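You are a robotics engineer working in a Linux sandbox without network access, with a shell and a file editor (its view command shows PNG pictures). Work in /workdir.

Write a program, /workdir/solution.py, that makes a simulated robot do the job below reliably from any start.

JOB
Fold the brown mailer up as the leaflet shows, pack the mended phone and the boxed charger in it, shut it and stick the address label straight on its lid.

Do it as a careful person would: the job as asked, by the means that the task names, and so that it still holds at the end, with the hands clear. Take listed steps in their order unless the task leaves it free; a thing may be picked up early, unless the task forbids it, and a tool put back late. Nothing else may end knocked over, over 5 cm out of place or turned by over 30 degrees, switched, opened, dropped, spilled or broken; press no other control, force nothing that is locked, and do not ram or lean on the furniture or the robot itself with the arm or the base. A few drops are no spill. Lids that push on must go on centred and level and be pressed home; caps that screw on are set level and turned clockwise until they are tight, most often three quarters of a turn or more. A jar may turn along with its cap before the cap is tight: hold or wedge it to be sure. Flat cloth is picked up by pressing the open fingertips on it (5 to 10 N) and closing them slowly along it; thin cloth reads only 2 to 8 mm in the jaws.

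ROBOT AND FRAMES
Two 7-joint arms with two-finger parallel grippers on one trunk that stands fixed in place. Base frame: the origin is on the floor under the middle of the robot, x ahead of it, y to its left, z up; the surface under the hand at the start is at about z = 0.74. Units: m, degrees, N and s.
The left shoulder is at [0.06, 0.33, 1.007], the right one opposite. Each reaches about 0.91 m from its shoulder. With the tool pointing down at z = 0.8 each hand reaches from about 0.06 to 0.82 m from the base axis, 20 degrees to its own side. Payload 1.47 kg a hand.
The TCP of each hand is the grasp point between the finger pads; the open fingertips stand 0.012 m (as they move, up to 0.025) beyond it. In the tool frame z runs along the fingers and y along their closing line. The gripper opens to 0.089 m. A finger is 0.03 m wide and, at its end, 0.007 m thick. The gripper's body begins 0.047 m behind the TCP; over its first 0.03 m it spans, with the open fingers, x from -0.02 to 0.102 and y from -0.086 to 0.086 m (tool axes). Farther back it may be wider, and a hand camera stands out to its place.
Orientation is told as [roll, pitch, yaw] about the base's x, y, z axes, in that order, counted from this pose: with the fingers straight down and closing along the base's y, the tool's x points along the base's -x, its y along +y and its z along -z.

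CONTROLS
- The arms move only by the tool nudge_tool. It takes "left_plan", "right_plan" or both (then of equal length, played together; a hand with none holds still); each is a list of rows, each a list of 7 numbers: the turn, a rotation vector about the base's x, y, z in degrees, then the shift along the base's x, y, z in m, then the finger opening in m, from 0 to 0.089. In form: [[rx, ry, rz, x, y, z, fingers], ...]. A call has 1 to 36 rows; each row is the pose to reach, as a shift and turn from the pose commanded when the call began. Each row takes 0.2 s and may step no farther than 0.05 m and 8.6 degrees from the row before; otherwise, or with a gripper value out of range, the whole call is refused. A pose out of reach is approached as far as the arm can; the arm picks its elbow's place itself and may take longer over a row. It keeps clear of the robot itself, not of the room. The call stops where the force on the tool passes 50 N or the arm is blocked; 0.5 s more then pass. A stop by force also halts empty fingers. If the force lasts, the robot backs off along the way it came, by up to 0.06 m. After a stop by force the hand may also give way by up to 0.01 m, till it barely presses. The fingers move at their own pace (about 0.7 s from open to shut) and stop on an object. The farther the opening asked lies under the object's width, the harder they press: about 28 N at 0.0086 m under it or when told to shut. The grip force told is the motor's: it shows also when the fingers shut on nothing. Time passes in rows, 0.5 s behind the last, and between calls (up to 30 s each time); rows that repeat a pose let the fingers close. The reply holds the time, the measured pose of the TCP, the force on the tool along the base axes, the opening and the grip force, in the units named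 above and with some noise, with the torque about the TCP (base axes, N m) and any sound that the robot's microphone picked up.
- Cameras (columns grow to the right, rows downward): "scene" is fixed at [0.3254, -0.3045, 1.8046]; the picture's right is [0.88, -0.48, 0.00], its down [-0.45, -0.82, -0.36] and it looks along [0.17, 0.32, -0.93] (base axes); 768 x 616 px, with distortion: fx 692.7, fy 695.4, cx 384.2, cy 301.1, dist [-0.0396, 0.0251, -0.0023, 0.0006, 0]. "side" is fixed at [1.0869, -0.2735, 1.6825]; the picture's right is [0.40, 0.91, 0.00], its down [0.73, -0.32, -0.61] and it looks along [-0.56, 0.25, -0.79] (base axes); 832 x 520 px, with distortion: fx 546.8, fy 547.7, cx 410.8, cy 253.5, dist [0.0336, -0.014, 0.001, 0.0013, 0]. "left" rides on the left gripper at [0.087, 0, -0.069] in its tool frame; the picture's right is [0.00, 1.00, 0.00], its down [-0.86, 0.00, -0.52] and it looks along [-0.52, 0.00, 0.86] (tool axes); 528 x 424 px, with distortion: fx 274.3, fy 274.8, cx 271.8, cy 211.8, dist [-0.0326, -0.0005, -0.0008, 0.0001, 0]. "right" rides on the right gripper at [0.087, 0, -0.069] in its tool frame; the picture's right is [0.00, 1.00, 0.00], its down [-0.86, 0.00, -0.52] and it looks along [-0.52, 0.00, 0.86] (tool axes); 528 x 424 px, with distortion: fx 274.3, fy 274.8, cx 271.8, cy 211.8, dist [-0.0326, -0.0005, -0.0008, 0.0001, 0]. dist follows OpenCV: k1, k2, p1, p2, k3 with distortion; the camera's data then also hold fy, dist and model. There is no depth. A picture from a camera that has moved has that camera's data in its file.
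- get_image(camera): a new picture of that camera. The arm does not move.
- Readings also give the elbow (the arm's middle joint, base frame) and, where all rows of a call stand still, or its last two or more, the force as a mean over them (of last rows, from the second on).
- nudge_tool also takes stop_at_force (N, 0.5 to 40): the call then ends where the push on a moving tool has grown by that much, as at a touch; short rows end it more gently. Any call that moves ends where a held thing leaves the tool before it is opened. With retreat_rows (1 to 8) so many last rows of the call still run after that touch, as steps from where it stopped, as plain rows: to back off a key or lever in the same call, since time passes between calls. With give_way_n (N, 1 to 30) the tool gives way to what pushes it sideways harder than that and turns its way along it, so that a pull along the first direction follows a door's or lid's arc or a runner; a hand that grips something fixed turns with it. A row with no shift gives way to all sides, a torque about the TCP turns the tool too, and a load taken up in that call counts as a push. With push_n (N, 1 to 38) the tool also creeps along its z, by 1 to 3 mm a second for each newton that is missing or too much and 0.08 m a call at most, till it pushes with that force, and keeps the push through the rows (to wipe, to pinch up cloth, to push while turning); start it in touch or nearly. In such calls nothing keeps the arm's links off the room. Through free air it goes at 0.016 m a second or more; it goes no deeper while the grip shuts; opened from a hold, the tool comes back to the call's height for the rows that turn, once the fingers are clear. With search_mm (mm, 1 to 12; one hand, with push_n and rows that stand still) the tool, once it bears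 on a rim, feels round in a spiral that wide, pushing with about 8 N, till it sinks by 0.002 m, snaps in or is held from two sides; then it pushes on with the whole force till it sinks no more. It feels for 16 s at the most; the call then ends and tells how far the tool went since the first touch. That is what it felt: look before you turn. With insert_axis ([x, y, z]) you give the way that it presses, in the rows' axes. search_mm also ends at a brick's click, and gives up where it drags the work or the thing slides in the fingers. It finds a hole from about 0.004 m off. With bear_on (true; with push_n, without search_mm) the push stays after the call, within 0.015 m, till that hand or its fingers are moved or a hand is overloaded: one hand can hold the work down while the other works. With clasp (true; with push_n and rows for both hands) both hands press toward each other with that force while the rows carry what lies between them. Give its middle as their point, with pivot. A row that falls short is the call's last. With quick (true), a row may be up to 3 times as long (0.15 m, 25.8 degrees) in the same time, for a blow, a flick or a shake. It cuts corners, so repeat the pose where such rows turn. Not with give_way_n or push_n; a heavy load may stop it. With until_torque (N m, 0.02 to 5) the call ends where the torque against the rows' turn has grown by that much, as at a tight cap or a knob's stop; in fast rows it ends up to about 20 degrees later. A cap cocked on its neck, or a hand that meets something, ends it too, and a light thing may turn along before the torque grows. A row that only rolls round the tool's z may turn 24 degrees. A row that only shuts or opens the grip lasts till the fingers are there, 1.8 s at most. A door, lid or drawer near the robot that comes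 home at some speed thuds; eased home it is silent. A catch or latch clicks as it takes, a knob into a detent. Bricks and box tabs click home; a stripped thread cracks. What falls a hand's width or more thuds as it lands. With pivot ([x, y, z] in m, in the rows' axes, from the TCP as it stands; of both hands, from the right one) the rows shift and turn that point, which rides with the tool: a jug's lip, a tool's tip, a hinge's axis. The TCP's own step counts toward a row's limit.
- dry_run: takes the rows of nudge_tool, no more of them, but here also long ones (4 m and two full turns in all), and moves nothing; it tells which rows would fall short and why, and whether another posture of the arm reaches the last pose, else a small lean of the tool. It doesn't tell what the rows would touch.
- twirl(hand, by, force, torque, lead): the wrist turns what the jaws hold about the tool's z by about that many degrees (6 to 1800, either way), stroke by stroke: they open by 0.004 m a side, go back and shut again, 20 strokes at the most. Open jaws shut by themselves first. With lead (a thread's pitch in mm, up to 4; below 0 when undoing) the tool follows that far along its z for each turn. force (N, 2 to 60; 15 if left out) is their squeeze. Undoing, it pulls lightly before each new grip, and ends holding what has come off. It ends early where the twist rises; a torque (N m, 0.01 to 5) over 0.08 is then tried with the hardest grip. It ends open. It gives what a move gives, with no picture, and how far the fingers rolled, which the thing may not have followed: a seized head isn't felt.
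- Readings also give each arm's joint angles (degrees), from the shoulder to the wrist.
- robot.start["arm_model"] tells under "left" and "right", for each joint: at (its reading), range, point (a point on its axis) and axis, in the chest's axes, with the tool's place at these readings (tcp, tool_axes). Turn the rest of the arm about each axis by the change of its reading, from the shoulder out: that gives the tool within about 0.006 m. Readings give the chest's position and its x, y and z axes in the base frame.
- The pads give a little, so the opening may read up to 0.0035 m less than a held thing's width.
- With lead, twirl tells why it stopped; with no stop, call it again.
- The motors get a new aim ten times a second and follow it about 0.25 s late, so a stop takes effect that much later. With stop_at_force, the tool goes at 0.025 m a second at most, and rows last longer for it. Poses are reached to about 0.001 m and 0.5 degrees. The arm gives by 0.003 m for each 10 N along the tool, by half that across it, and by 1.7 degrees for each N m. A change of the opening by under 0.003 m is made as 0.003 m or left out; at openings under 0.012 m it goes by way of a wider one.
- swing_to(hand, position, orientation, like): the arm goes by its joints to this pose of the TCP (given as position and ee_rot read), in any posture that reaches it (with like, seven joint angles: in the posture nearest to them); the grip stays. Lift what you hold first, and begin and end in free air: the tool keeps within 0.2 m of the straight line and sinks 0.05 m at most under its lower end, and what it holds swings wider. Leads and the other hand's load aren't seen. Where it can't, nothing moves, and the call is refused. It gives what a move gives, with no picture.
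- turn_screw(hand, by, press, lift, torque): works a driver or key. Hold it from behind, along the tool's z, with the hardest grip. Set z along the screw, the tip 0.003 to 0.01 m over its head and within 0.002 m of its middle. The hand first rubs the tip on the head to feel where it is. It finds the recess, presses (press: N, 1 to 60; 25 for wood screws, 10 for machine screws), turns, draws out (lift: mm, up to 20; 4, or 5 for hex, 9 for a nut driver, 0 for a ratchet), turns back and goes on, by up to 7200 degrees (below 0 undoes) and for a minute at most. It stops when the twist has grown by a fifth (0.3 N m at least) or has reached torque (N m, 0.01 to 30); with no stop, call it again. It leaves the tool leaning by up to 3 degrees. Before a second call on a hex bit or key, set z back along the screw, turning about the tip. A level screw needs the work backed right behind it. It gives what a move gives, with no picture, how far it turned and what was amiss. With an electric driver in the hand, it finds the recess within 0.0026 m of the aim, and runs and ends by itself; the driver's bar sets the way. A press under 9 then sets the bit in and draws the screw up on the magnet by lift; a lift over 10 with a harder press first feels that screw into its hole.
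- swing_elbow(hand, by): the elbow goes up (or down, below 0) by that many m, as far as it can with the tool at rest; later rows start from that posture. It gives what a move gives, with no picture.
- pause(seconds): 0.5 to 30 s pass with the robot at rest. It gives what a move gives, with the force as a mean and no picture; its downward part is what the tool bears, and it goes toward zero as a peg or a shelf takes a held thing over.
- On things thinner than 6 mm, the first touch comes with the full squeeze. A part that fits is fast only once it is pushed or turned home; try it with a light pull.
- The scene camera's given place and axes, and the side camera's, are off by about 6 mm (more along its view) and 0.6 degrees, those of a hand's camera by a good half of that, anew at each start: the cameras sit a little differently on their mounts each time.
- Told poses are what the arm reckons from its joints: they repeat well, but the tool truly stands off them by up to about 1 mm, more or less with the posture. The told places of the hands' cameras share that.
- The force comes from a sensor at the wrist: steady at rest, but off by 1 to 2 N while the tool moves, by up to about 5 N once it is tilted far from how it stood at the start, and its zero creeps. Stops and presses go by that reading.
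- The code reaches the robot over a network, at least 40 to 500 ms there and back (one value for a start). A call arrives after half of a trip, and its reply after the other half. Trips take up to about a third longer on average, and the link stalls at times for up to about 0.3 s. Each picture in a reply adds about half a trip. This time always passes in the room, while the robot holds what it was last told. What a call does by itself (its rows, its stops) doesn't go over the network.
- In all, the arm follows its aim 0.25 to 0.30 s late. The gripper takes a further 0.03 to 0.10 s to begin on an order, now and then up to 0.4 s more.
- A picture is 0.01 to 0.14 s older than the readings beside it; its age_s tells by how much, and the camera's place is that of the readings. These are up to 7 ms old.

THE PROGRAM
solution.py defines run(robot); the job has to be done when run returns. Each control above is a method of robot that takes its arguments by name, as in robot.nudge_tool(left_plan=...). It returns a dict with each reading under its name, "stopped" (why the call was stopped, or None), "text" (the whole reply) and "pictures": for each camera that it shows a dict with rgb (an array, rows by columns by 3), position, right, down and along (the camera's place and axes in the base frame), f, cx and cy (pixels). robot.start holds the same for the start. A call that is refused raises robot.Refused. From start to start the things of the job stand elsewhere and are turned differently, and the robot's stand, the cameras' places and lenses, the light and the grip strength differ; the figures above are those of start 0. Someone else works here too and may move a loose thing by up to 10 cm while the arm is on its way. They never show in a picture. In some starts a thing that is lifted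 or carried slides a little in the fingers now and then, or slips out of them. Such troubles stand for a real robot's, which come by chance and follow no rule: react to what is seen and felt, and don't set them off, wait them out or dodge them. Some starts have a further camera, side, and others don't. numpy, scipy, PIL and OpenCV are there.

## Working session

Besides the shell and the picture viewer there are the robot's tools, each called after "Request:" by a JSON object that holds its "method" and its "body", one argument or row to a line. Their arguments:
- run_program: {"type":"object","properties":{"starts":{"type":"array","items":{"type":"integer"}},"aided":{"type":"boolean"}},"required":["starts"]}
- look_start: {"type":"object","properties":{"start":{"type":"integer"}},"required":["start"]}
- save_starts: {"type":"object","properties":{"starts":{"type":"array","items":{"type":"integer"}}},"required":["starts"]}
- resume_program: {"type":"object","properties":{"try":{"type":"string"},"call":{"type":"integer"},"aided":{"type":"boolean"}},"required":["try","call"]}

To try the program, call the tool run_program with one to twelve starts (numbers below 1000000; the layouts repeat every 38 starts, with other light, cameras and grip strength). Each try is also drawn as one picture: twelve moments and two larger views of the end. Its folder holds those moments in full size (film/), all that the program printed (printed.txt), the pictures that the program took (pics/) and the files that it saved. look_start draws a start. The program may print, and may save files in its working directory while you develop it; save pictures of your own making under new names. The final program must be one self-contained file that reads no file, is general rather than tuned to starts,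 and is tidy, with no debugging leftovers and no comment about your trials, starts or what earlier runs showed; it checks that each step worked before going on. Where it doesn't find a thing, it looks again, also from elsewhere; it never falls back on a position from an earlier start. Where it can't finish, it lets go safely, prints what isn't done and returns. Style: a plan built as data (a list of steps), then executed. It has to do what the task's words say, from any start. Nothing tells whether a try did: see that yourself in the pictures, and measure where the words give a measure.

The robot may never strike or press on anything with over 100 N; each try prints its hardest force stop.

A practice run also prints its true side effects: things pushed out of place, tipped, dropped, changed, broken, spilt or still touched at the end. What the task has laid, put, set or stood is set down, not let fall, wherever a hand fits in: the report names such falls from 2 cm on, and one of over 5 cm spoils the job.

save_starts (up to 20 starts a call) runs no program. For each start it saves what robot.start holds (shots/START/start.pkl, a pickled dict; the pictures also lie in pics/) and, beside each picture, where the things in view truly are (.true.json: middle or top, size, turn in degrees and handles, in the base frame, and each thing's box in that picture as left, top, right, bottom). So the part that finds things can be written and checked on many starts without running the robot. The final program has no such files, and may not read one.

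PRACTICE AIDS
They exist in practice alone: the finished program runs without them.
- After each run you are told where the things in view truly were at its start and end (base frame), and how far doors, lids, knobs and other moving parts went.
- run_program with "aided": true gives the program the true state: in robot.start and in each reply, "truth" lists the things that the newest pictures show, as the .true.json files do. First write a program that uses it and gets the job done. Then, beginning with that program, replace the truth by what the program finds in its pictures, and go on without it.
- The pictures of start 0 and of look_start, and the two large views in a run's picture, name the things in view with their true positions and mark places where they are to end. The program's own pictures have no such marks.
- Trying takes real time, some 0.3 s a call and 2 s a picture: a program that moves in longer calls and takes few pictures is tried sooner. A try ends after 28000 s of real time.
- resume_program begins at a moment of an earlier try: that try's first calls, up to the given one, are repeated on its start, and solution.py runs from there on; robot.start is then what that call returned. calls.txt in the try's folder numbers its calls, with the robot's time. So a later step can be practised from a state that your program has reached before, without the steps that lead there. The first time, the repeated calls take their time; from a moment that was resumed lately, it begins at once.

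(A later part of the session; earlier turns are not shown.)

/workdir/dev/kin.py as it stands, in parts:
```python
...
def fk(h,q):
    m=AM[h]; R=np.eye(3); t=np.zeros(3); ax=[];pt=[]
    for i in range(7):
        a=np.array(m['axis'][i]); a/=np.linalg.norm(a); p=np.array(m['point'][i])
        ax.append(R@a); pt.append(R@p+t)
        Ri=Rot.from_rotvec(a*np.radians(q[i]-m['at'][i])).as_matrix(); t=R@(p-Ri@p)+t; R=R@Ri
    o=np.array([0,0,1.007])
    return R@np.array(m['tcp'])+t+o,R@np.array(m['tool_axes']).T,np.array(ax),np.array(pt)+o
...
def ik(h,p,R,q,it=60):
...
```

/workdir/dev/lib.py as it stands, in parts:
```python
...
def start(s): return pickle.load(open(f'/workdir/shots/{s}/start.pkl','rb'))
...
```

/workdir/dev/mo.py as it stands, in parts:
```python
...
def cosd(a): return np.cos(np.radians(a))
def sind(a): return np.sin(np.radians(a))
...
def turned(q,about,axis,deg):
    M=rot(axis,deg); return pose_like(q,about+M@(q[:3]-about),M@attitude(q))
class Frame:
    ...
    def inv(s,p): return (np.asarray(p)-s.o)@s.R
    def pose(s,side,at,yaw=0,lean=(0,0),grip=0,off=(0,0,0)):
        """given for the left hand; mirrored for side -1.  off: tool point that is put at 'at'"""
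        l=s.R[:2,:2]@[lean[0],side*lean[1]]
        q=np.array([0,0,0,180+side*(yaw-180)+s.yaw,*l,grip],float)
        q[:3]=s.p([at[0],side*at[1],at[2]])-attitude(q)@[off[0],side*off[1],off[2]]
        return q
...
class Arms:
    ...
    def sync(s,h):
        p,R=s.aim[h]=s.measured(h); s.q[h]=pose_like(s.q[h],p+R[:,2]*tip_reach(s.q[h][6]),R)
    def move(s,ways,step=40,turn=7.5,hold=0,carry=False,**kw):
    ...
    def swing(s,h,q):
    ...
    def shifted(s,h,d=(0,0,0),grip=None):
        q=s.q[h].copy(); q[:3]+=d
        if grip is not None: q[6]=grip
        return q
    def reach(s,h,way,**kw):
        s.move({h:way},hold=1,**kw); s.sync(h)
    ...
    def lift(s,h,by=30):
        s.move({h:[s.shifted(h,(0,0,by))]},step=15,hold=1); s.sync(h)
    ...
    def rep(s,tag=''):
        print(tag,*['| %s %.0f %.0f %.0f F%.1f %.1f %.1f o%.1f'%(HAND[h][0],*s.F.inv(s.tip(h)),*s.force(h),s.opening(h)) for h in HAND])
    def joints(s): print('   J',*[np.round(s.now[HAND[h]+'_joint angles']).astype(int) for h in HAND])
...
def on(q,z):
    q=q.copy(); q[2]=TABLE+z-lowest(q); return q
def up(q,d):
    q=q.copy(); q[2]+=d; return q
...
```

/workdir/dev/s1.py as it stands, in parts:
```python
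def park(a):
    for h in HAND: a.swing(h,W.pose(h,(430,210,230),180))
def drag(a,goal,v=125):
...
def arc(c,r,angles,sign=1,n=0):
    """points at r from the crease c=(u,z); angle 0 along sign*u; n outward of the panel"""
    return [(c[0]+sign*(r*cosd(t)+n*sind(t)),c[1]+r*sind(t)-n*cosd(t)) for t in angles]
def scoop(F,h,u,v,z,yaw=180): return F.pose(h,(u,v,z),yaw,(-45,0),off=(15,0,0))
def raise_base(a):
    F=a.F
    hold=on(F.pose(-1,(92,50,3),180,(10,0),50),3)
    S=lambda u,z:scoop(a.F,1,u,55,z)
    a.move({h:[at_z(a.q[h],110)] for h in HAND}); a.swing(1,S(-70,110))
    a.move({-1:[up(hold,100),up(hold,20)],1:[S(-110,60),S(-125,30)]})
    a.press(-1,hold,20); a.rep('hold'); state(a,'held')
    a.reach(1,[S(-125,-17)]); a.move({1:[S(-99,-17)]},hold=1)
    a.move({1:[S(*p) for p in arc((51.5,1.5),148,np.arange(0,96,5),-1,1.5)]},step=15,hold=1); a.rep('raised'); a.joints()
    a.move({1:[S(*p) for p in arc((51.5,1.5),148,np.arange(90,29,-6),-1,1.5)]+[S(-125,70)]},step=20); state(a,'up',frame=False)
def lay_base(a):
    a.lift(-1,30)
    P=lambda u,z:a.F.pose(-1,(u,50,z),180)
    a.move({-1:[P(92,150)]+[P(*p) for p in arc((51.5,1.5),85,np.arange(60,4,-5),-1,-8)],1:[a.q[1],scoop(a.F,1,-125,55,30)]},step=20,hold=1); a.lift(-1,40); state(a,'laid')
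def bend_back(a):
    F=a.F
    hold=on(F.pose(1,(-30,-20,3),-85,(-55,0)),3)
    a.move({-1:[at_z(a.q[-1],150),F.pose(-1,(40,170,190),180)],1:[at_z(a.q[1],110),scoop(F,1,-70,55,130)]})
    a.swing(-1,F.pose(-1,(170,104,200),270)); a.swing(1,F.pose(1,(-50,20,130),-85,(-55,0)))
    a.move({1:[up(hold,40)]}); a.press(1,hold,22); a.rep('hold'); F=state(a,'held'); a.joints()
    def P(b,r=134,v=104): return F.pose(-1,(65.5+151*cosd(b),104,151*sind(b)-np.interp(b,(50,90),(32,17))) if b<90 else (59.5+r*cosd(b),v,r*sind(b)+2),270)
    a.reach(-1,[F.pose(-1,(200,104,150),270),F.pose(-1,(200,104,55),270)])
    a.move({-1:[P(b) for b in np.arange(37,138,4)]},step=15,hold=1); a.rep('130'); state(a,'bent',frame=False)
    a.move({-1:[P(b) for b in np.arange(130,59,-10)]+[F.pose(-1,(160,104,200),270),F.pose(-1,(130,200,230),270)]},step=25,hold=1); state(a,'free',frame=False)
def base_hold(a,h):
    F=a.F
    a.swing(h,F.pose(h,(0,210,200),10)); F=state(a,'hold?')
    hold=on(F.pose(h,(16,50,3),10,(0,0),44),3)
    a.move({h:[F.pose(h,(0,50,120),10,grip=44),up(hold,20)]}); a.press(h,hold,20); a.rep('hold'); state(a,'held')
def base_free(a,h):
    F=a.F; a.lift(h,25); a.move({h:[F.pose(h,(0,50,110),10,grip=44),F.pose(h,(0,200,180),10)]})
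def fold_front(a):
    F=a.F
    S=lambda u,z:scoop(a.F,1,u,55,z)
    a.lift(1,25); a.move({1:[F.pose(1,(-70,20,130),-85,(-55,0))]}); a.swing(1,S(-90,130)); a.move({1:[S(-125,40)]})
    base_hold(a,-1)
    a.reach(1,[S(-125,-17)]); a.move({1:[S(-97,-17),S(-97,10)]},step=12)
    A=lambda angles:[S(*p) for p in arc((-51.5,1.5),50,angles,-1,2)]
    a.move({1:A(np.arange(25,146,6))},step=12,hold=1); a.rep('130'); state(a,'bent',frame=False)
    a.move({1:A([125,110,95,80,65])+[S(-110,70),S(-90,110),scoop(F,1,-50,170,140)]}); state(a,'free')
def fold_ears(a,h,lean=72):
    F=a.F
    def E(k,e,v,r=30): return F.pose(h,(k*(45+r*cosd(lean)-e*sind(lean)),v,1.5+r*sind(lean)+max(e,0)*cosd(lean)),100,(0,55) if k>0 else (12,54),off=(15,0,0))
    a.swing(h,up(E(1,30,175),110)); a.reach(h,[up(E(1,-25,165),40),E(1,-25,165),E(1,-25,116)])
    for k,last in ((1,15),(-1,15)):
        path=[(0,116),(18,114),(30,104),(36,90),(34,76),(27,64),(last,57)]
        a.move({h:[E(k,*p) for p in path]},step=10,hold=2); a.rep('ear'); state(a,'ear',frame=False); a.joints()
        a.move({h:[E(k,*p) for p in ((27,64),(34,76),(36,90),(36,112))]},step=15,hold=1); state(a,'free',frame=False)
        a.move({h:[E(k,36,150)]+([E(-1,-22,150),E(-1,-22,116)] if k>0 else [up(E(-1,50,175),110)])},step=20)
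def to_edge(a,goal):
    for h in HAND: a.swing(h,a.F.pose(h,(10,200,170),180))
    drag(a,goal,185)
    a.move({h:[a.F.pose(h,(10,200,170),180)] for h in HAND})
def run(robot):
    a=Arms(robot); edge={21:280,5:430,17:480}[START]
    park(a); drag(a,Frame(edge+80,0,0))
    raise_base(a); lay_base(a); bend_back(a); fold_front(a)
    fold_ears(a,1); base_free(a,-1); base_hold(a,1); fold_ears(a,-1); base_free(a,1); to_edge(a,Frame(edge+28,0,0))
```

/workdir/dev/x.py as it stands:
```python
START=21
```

```bash
cd /workdir; cat > dev/fake.py <<'EOF'
"""offline kinematic check of solution.py: usage fake.py [edge y]..."""
import sys,io,contextlib,traceback; sys.path.insert(0,'/workdir/dev')
from kin import *
G={'__name__':'sol'}; exec(open('/workdir/solution.py').read(),G)
DOWN=G['DOWN']
def where():
    st=[f for f in traceback.extract_stack() if f.filename=='<string>' and f.name not in('move','reach','press','lift','swing','run','<module>')]
    return '/'.join('%s:%d'%(f.name,f.lineno) for f in st[-2:])
class Fake:
    class Refused(Exception): pass
    def __init__(s):
        s.start=start(5); s.j={h:np.array(s.start[h+'_joint angles'],float) for h in('left','right')}; s.g={h:0.0887 for h in s.j}; s.t=0
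        s.aim={h:fk(h,s.j[h])[:2] for h in s.j}; s.seen=set(); s.start.update(s.read())
    def warn(s,k,msg):
        w=where()
        if (w,k) not in s.seen: s.seen.add((w,k)); print(w,k,msg,file=sys.stderr)
    def read(s):
        d={'stopped':None,'text':'clock','clock':s.t}
        for h in s.j:
            p,R=s.aim[h]; pt=fk(h,s.j[h])[3]
            d.update({h+'_position':p,h+'_ee_rot':Rot.from_matrix(R@DOWN).as_euler('xyz',degrees=True),h+'_ft_force':[0,0,0],h+'_ft_torque':[0,0,0],h+'_opening':s.g[h],h+'_joint angles':s.j[h],h+'_elbow':pt[3],h+'_finger_force':0})
        return d
    def check(s,h,e):
        j=s.j[h]; el=fk(h,j)[3][3]
        if e>.002: s.warn('reach','%s %.3f %s'%(h,e,j.round()))
        if j[3]>171: s.warn('J4','%s %s'%(h,j.round()))
        if abs(j[6])>168: s.warn('J7','%s %s'%(h,j.round()))
        if h=='left' and el[1]>.42: s.warn('elbow','%s %.2f'%(j.round(),el[1]))
    def nudge_tool(s,left_plan=None,right_plan=None,**kw):
        for h,plan in (('left',left_plan),('right',right_plan)):
            if not plan: continue
            p0,R0=s.aim[h]; last=(p0,R0)
            for r in plan:
                p=p0+r[3:6]; R=Rot.from_rotvec(np.radians(r[:3])).as_matrix()@R0
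                if np.linalg.norm(p-last[0])>.05 or G['angle'](R,last[1])>8.6: s.warn('STEP','')
                s.j[h],e=ik(h,p,R,s.j[h],20); s.check(h,e); last=p,R; s.g[h]=r[6]
            s.aim[h]=last
        s.t+=.2*len(left_plan or right_plan)+.8
        return s.read()
    def swing_to(s,hand,position,orientation,like):
        h=hand; R=Rot.from_euler('xyz',orientation,degrees=True).as_matrix()@DOWN; j0=s.j[h]
        j1,e=ik(h,np.array(position),R,like); other='left' if h=='right' else 'right'
        O=1000*s.aim[other][0]+G['HULL']@s.aim[other][1].T
        for t in np.linspace(0,1,25):
            s.j[h]=j0+(j1-j0)*t; s.check(h,e); p,M=fk(h,s.j[h])[:2]; Wp=1000*p+G['HULL']@M.T; u,v,z=s.a.F.inv(Wp).T
            if ((z<75)&(u>-115)).any(): s.warn('swing low','%s %.0f'%(h,z.min()))
            if ((z<90)&(abs(v)>120)&(u>45)).any(): s.warn('swing obstacle',h)
            if getattr(s.a,'lid_up',0) and ((z<225)&(u>40)&(abs(v)<145)&(u<160)).any(): s.warn('swing lid',h)
            if np.linalg.norm(Wp[:,None]-O,axis=2).min()<50: s.warn('swing other',h)
        s.aim[h]=np.array(position),R; s.t+=1+np.abs(j1-j0).max()/55
        return s.read()
    def pause(s,seconds): s.t+=seconds; return s.read()
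args=[float(x) for x in sys.argv[1:]] or [280,50,280,-60,480,0]
for edge,y in zip(args[::2],args[1::2]):
    print('== edge',edge,y,file=sys.stderr); f=Fake()
    def state(a,*k,**kw):
        f.a=a; a.A={}; return a.F
    def drag(a,goal,*k,_d=G.get('drag0',G['drag'])):
        _d(a,goal,*k) if 0 else None
        a.F=G['Frame'](goal.o[0],y,0); a.move({h:[a.F.pose(h,(20,k[0] if k else 125,z),180) for z in (100,3,25)] for h in (1,-1)})
    G['state']=state; G['drag']=drag; G['EDGE']=edge
    A=G.setdefault('Arms0',G['Arms'])
    def Arms(r,A=A):
        f.a=A(r); f.a.F=G['Frame'](edge+150,y,0); return f.a
    G['Arms']=Arms
    with contextlib.redirect_stdout(io.StringIO()): G['run'](f)
    print('time %.0f'%f.t,file=sys.stderr)
EOF
python3 - <<'EOF'
s=open('/workdir/dev/s1.py').read()
s=s.replace("+[S(-110,70),S(-90,110),scoop(F,1,-50,170,140)]}); state(a,'free')","+[S(-110,70),S(-90,125)]}); state(a,'free')")
s=s.replace("""    a.move({1:A(np.arange(25,146,6))},step=12,hold=1); a.rep('130'); state(a,'bent',frame=False)
    a.move({1:A([125,110,95,80,65])""","""    a.move({1:A(np.arange(25,134,6))},step=12,hold=1); a.rep('130')
    a.move({1:[a.shifted(1,(6,0,-5))]},step=1,hold=4,push_n=24,insert_axis=[0,0,-1]); a.rep('pressed'); state(a,'bent',frame=False)
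    a.move({1:A([125,110,95,80,65])""")
s=s.replace("""np.arange(37,138,4)]},step=15,hold=1); a.rep('130'); state(a,'bent',frame=False)
    a.move({-1:[P(b) for b in np.arange(130,59,-10)]+[F.pose(-1,(160,104,200),270),F.pose(-1,(130,200,230),270)]},step=25,hold=1); state(a,'free',frame=False)""",
"""np.arange(37,130,4)]+[P(128,100,60),P(130,54,25)]},step=15,hold=1)
    B=lambda u,z:F.pose(-1,(u,25,z),270)
    a.move({-1:[B(25,43),B(15,30)]},step=12,hold=1)
    a.move({-1:[B(10,30)]},step=1,hold=6,push_n=28); a.rep('pressed'); state(a,'bent',frame=False); a.lid_up=1
    a.move({-1:[B(18,38),B(35,50),B(70,55),B(150,55),F.pose(-1,(150,104,130),270),F.pose(-1,(140,200,200),270),F.pose(-1,(0,210,200),270)]},step=20,hold=1); state(a,'free',frame=False)""")
s=s.replace("def fold_ears(a,h,lean=72)","def fold_ears(a,h,lean=80)").replace("[up(E(1,-25,165),40),E(1,-25,165),E(1,-25,116)]","[up(E(1,30,175),30),E(1,-45,165),E(1,-45,114)]").replace("[E(-1,-22,150),E(-1,-22,116)]","[E(-1,-40,150),E(-1,-40,114)]")
s=s.replace("edge={21:280,5:430,17:480}[START]","edge=EDGE")
open('/workdir/dev/s1.py','w').write(s)
EOF
cat > dev/s2.py <<'EOF'
def square(a,h):
    F=a.F
    P=lambda z,g,v=93:F.pose(h,(0,v,z),270,grip=g)
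    a.swing(h,F.pose(h,(-20,200,170),270))
    a.reach(h,[F.pose(h,(-10,100,110),270,grip=89),P(72,89)]); a.rep('over'); state(a,'over')
    a.move({h:[P(57,89)]},step=5,hold=1); a.rep('touch'); state(a,'touch',frame=False)
    a.move({h:[P(56,74),P(54,60),P(52,50),P(51,44,91)]},step=2,hold=2); a.rep('closed'); state(a,'closed',frame=False)
    a.move({h:[a.shifted(h)]},hold=6,push_n=16,bear_on=True,insert_axis=[0,0,-1]); a.rep('bear'); state(a,'square')
def raise_flap(a,h):
    F=a.F
    S=lambda u,v,z:scoop(F,h,u,v,z,165)
    a.swing(h,S(-50,110,120))
    a.reach(h,[S(-66,146,30),S(-66,146,-17)])
    A=lambda angles:[S(-36,v,z-14) for v,z in arc((93.3,1.5),53,angles,1,6)]
    a.move({h:[S(-38,146,-17)]+A(np.arange(5,81,5))},step=10,hold=1); a.rep('flap'); state(a,'flap',frame=False); a.joints()
    a.move({h:A([70,55,40,25])+[S(-75,146,20),S(-70,130,90),S(-50,110,130)]},step=20); state(a,'free',frame=False)
def roll(a,h):
    F=a.F; U=2
    def R(P,O):
        P,O=np.array(P,float),np.array(O,float); d=P-O
        return F.pose(h,(U,*(P+O)/2),180,(0,np.degrees(np.arctan2(d[1],-d[0]))),np.hypot(*d))
    top=lambda f,r=30:(93.3-r*sind(f),62.5+r*cosd(f))
    a.swing(h,F.pose(h,(U,215,150),180,(0,45)))
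    a.move({h:[F.pose(h,(U,235,110),180,(0,55),45),R((215,70),(237,31)),R((188,66),(210,27))]})
    a.move({h:[R((v-22,z+39),(v,z)) for v,z in ((150,34),(120,45),(96,45))]},step=10,hold=1); a.rep('in'); state(a,'in',frame=False)
    for way in ([R(top(60),(95,45)),R(top(90),(95,45))],[R(top(105),(95,41)),R(top(120),(95,39))],[R(top(135,31),(95,38)),R(top(148,29),(95,38))]):
        a.move({h:way},step=5,turn=5,hold=1); a.rep('roll'); state(a,'roll',frame=False)
    a.joints()
    P=lambda z,g=0:F.pose(h,(U,90,z),180,(0,0),g)
    for g in (16,12.5):
        a.move({h:[P(37,g)]},hold=3); a.rep('pinch'); state(a,'pinched',frame=False)
def run(robot):
    a=Arms(robot); edge=EDGE
    park(a); drag(a,Frame(edge+80,0,0))
    raise_base(a); lay_base(a); bend_back(a); fold_front(a)
    fold_ears(a,1); base_free(a,-1); base_hold(a,1); fold_ears(a,-1); base_free(a,1); to_edge(a,Frame(edge+28,0,0))
    square(a,1); raise_flap(a,-1); roll(a,-1)
EOF
echo "EDGE=280" > dev/x.py; cat dev/mo.py dev/s1.py dev/s2.py dev/x.py > solution.py; time python3 dev/fake.py
```

```text
== edge 280 50
raise_base:178 J4 left [ 70. -29.   0. 171. -71.  45. 126.]
raise_base:179 J4 left [ 71. -25.   2. 172. -72.  44. 132.]
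raise_base:181 J7 left [ 73.   9.  10. 164. -91.  46. 171.]
raise_base:183 J4 left [ 70. -19.   5. 171. -75.  43. 139.]
lay_base:187 J4 left [ 76. -20.  10. 172. -66.  46. 141.]
bend_back:191 J4 left [ 74. -17.  11. 172. -69.  45. 144.]
bend_back:191 elbow [ 79. -35.   9. 173. -53.  53. 125.] 0.45
bend_back:192 J4 left [ 70. -34.   1. 172. -65.  47. 120.]
bend_back:192 elbow [ 70. -34.   1. 172. -65.  47. 120.] 0.44
fold_front:211 elbow [ 77. -29.   1. 169. -68.  53.   6.] 0.42
fold_front:211 J4 left [ 77. -33.   0. 171. -63.  52.  90.]
fold_front:213 J7 left [ 75.   9.   8. 164. -91.  46. 171.]
fold_front:217 J4 left [ 75. -19.   6. 172. -71.  45. 141.]
fold_front:217 elbow [ 75. -34.   2. 172. -62.  50. 122.] 0.45
fold_ears:221 J4 left [ 75. -34.   2. 172. -62.  50. 122.]
fold_ears:221 elbow [ 75. -34.   2. 172. -62.  50. 122.] 0.45
fold_ears:221 swing low left 73
time 229
== edge 280 -60
fold_ears:221 swing low left 72
raise_flap:247 reach right 0.007 [ 14. -40.   1. 157.   1.  64.  14.]
raise_flap:247 J4 right [ 95. -77. -36. 172. -56. 107.  77.]
raise_flap:248 reach right 0.019 [140. -83. -63. 181. -90. 120. 122.]
raise_flap:248 J4 right [140. -83. -63. 181. -90. 120. 122.]
raise_flap:250 J4 right [  65.   -1.    5.  181. -110.   45.  165.]
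raise_flap:250 reach right 0.003 [ -2. -55.  75. 180. -91. -10. 150.]
raise_flap:251 J4 right [ -5. -64.  81. 176. -99. -19. 162.]
raise_flap:251 J7 right [  4. -76.  93. 181. -92. -32. 172.]
raise_flap:251 reach right 0.005 [  9. -96.  97. 181. -90. -53. 175.]
time 231
== edge 480 0
bend_back:192 reach right 0.012 [18. 18. -1. 95.  1. 66. 16.]
bend_back:195 reach right 0.016 [ 18.  72.   0.  10.  -0.  97. 108.]
fold_ears:221 swing low left 72
time 229

real	0m2.661s
user	0m2.722s
sys	0m0.061s
```

```bash
cd /workdir
python3 - <<'EOF'
s=open('/workdir/dev/s1.py').read()
a=s.index("def fold_ears"); s=s[:a]
s=s.replace("def scoop(F,h,u,v,z,yaw=180): return F.pose(h,(u,v,z),yaw,(-45,0),off=(15,0,0))","def scoop(F,h,u,v,z,yaw=175,side=0): return F.pose(h,(u,v,z),yaw,(-45,side),off=(15,0,0))")
s=s.replace("scoop(a.F,1,u,55,z)","scoop(a.F,1,u,SV,z)").replace("scoop(a.F,1,-125,55,30)","scoop(a.F,1,-125,SV,30)").replace("scoop(F,1,-70,55,130)","scoop(F,1,-70,SV,115)")
s=s.replace("def park(a)","SV=42\ndef park(a)")
s=s.replace("a.swing(1,S(-90,130))","a.swing(1,S(-75,115))").replace("S(-110,70),S(-90,125)]","S(-110,70),S(-85,105),S(-50,125)]")
s=s.replace("a.swing(-1,F.pose(-1,(170,104,200),270))","a.swing(-1,F.pose(-1,(150,104,200),270))")
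s=s.replace("""def base_hold(a,h):
    F=a.F
    a.swing(h,F.pose(h,(0,210,200),10)); F=state(a,'hold?')
    hold=on(F.pose(h,(16,50,3),10,(0,0),44),3)
    a.move({h:[F.pose(h,(0,50,120),10,grip=44),up(hold,20)]})""","""def base_hold(a,h,u=16,v=50):
    F=a.F
    a.swing(h,F.pose(h,(-10,200,200),5)); F=state(a,'hold?')
    hold=on(F.pose(h,(u,v,3),5,(0,0),44),3)
    a.move({h:[F.pose(h,(-12,v,120),5,grip=44),F.pose(h,(-8,v,75),5,grip=44),up(hold,20)]})""")
s=s.replace("a.lift(h,25); a.move({h:[F.pose(h,(0,50,110),10,grip=44),F.pose(h,(0,200,180),10)]})","a.lift(h,25); a.move({h:[F.pose(h,(-10,40,75),5,grip=44),F.pose(h,(-15,50,120),5,grip=44),F.pose(h,(-15,200,180),5)]})")
s+='''def slide(a,h,goal):
    for i in range(4):
        F=a.F; d=goal.o-F.o
        if abs(d[0])<2.5 and abs(d[1])<15 and abs(F.yaw-goal.yaw)<1: break
        if i==0: a.sync(h); a.move({h:[a.shifted(h)]},hold=5,push_n=9); F=state(a,'eased'); d=goal.o-F.o
        q=turned(a.q[h],F.o,Z,1.2*(goal.yaw-F.yaw)); q[:2]+=1.1*d[:2]
        a.move({h:[q]},step=4,turn=1,hold=2,push_n=9); state(a,'slid')
    a.move({h:[a.shifted(h)]},hold=6,push_n=14,bear_on=True,insert_axis=[0,0,-1]); state(a,'held')
def back_ear(a,h,lean=84):
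    F=a.F
    def E(e,v,back=0,r=30): return F.pose(h,(45+r*cosd(lean)-e*sind(lean),v,1.5+r*sind(lean)+max(e,0)*cosd(lean)),100,(-back,55-back/6),off=(15,0,0))
    a.swing(h,up(E(40,165),110)); a.reach(h,[up(E(30,160),20),E(-38,155),E(-38,114)])
    way=[(0,116),(18,114),(30,104),(36,90,5),(34,76,12),(26,64,20),(11,57,20)]
    a.move({h:[E(*p) for p in way]},step=10,hold=2); a.rep('ear'); state(a,'ear',frame=False); a.joints()
    a.move({h:[E(*p) for p in way[5:2:-1]+[(36,115),(40,150)]]+[up(E(60,165),110)]},step=15,hold=1); state(a,'free',frame=False)
def front_ear(a,h):
    F=a.F
    P=lambda u,v,z=24,g=45:F.pose(h,(u-g/2,v,z),270,(0,15),g)
    a.swing(h,P(-30,170,170)); a.reach(h,[P(-92,127,90),P(-92,127)])
    way=[(-45,125),(-27,112),(-25,98),(-25,78),(-30,70)]
    a.move({h:[P(*p) for p in way]},step=10,hold=1); a.rep('ear'); state(a,'ear',frame=False)
    a.move({h:[P(-36,70,g=25),P(-42,70,g=12)]},hold=3); a.rep('pinch'); state(a,'pinch',frame=False)
    a.move({h:[P(-36,70,g=25)]+[P(*p) for p in way[::-1][:4]]+[P(-27,120),P(-27,120,90),P(-20,180,170)]},step=12); state(a,'free',frame=False)
'''
open('/workdir/dev/s1.py','w').write(s)
s=open('/workdir/dev/s2.py').read()
a=s.index("def run"); s=s[:a]
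s=s.replace("S=lambda u,v,z:scoop(F,h,u,v,z,165)","S=lambda u,v,z:scoop(F,h,u,v,z,170,-14)").replace("a.swing(h,S(-50,110,120))","a.swing(h,S(-30,130,125))").replace("a.reach(h,[S(-66,146,30)","a.reach(h,[S(-60,140,80),S(-66,146,30)").replace("S(-70,130,90),S(-50,110,130)]","S(-70,140,80),S(-45,130,135)]")
s+='''def run(robot):
    a=Arms(robot); edge=EDGE
    park(a); drag(a,Frame(edge+80,0,0))
    raise_base(a); lay_base(a); bend_back(a); fold_front(a); slide(a,-1,Frame(edge+28,-20,0))
    back_ear(a,1); front_ear(a,1); base_free(a,-1); base_hold(a,1,0,36); slide(a,1,Frame(edge+28,0,0))
    back_ear(a,-1); front_ear(a,-1); base_free(a,1)
    square(a,1); raise_flap(a,-1); roll(a,-1)
'''
open('/workdir/dev/s2.py','w').write(s)
s=open('/workdir/dev/fake.py').read()
s=s.replace("G['state']=state;","""def slide(a,h,goal):
        d=goal.o[0]-a.F.o[0]; a.F=G['Frame'](goal.o[0],y,0); a.move({h:[a.shifted(h,(d,0,0))]})
    G['slide']=slide; G['state']=state;""").replace("[280,50,280,-60,480,0]","[280,25,280,-25,480,0]")
open('/workdir/dev/fake.py','w').write(s)
EOF
cat dev/mo.py dev/s1.py dev/s2.py dev/x.py > solution.py; time python3 dev/fake.py
```

```text
== edge 280 25
back_ear:230 swing other left
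back_ear:230 swing lid left
back_ear:230 swing low left 73
back_ear:232 J7 left [  -1.    2.   15.  166.  108.   49. -168.]
back_ear:232 reach left 0.009 [   4.   -0.   17.  167.  121.   46. -175.]
back_ear:233 J7 left [  93.    8.  -71.  167.  125.   55. -175.]
front_ear:237 swing low left 66
front_ear:237 elbow [ 50. -25. -43. 166.  33.  77.  22.] 0.42
front_ear:237 J4 left [ 24. -61.   4. 173.  19.  63. 108.]
front_ear:237 reach left 0.002 [ -2. -77.  75. 181.  90.  78.  84.]
front_ear:239 J4 left [ -6. -78.  76. 180.  91.  80.  81.]
back_ear:233 J4 right [  29.  -35.  -32.  171.   51.   51. -116.]
time 245
== edge 280 -25
back_ear:230 swing other left
back_ear:230 swing lid left
back_ear:230 swing low left 71
back_ear:232 J7 left [  13.    4.   14.  162.  120.   46. -169.]
back_ear:233 J7 left [  83.    9.  -50.  162.  136.   50. -175.]
back_ear:233 J4 left [  29.  -35.  -32.  171.   51.   51. -116.]
front_ear:237 J4 left [  29.  -35.  -32.  171.   51.   51. -116.]
front_ear:237 elbow [ 29. -37. -28. 171.  46.  52. -87.] 0.42
front_ear:239 J4 left [ 59. -22.   1. 178.  36.  13. 116.]
front_ear:241 elbow [ 42. -38.  -2. 168.  15.  41. 119.] 0.42
base_hold:204 elbow [ 36. -50.  -6. 164.  10.  57. 117.] 0.45
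back_ear:232 reach right 0.009 [   4.   -0.   17.  167.  121.   46. -175.]
front_ear:237 swing low right 75
front_ear:237 reach right 0.002 [ -2. -77.  75. 181.  90.  78.  84.]
raise_flap:253 J4 right [ 73. -35.   2. 171. -51.  64. 103.]
raise_flap:254 J4 right [ 80. -30.   2. 173. -55.  61. 110.]
raise_flap:257 J4 right [ 76.  -3.   5. 171. -71.  50. 137.]
roll:264 J4 right [ 81. -36.   3. 171. -50.  66. 103.]
time 247
== edge 480 0
bend_back:196 reach right 0.010 [ 18.  58.   0.  34.  -0.  87. 109.]
back_ear:230 swing other left
back_ear:230 swing lid left
back_ear:230 swing low left 72
time 246

real	0m2.787s
user	0m2.833s
sys	0m0.068s
```

```bash
cd /workdir; ls; wc -l dev/*.py
```

```text
dev
pics
runs
shots
solution.py
start0
  103 dev/base.py
   15 dev/e1.py
    6 dev/e10.py
   14 dev/e2.py
   23 dev/e3.py
   22 dev/e3b.py
   25 dev/e4.py
   33 dev/e5.py
   29 dev/e6.py
   41 dev/e7.py
   29 dev/e8.py
   15 dev/e9.py
   16 dev/edge0.py
   69 dev/fake.py
   23 dev/geo.py
   29 dev/kin.py
   28 dev/lay.py
   24 dev/lib.py
  154 dev/mo.py
   13 dev/mont.py
    5 dev/o.py
   11 dev/o2.py
   87 dev/s1.py
   38 dev/s2.py
   15 dev/summ.py
   21 dev/t1.py
   11 dev/t2.py
    1 dev/x.py
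  900 total
```

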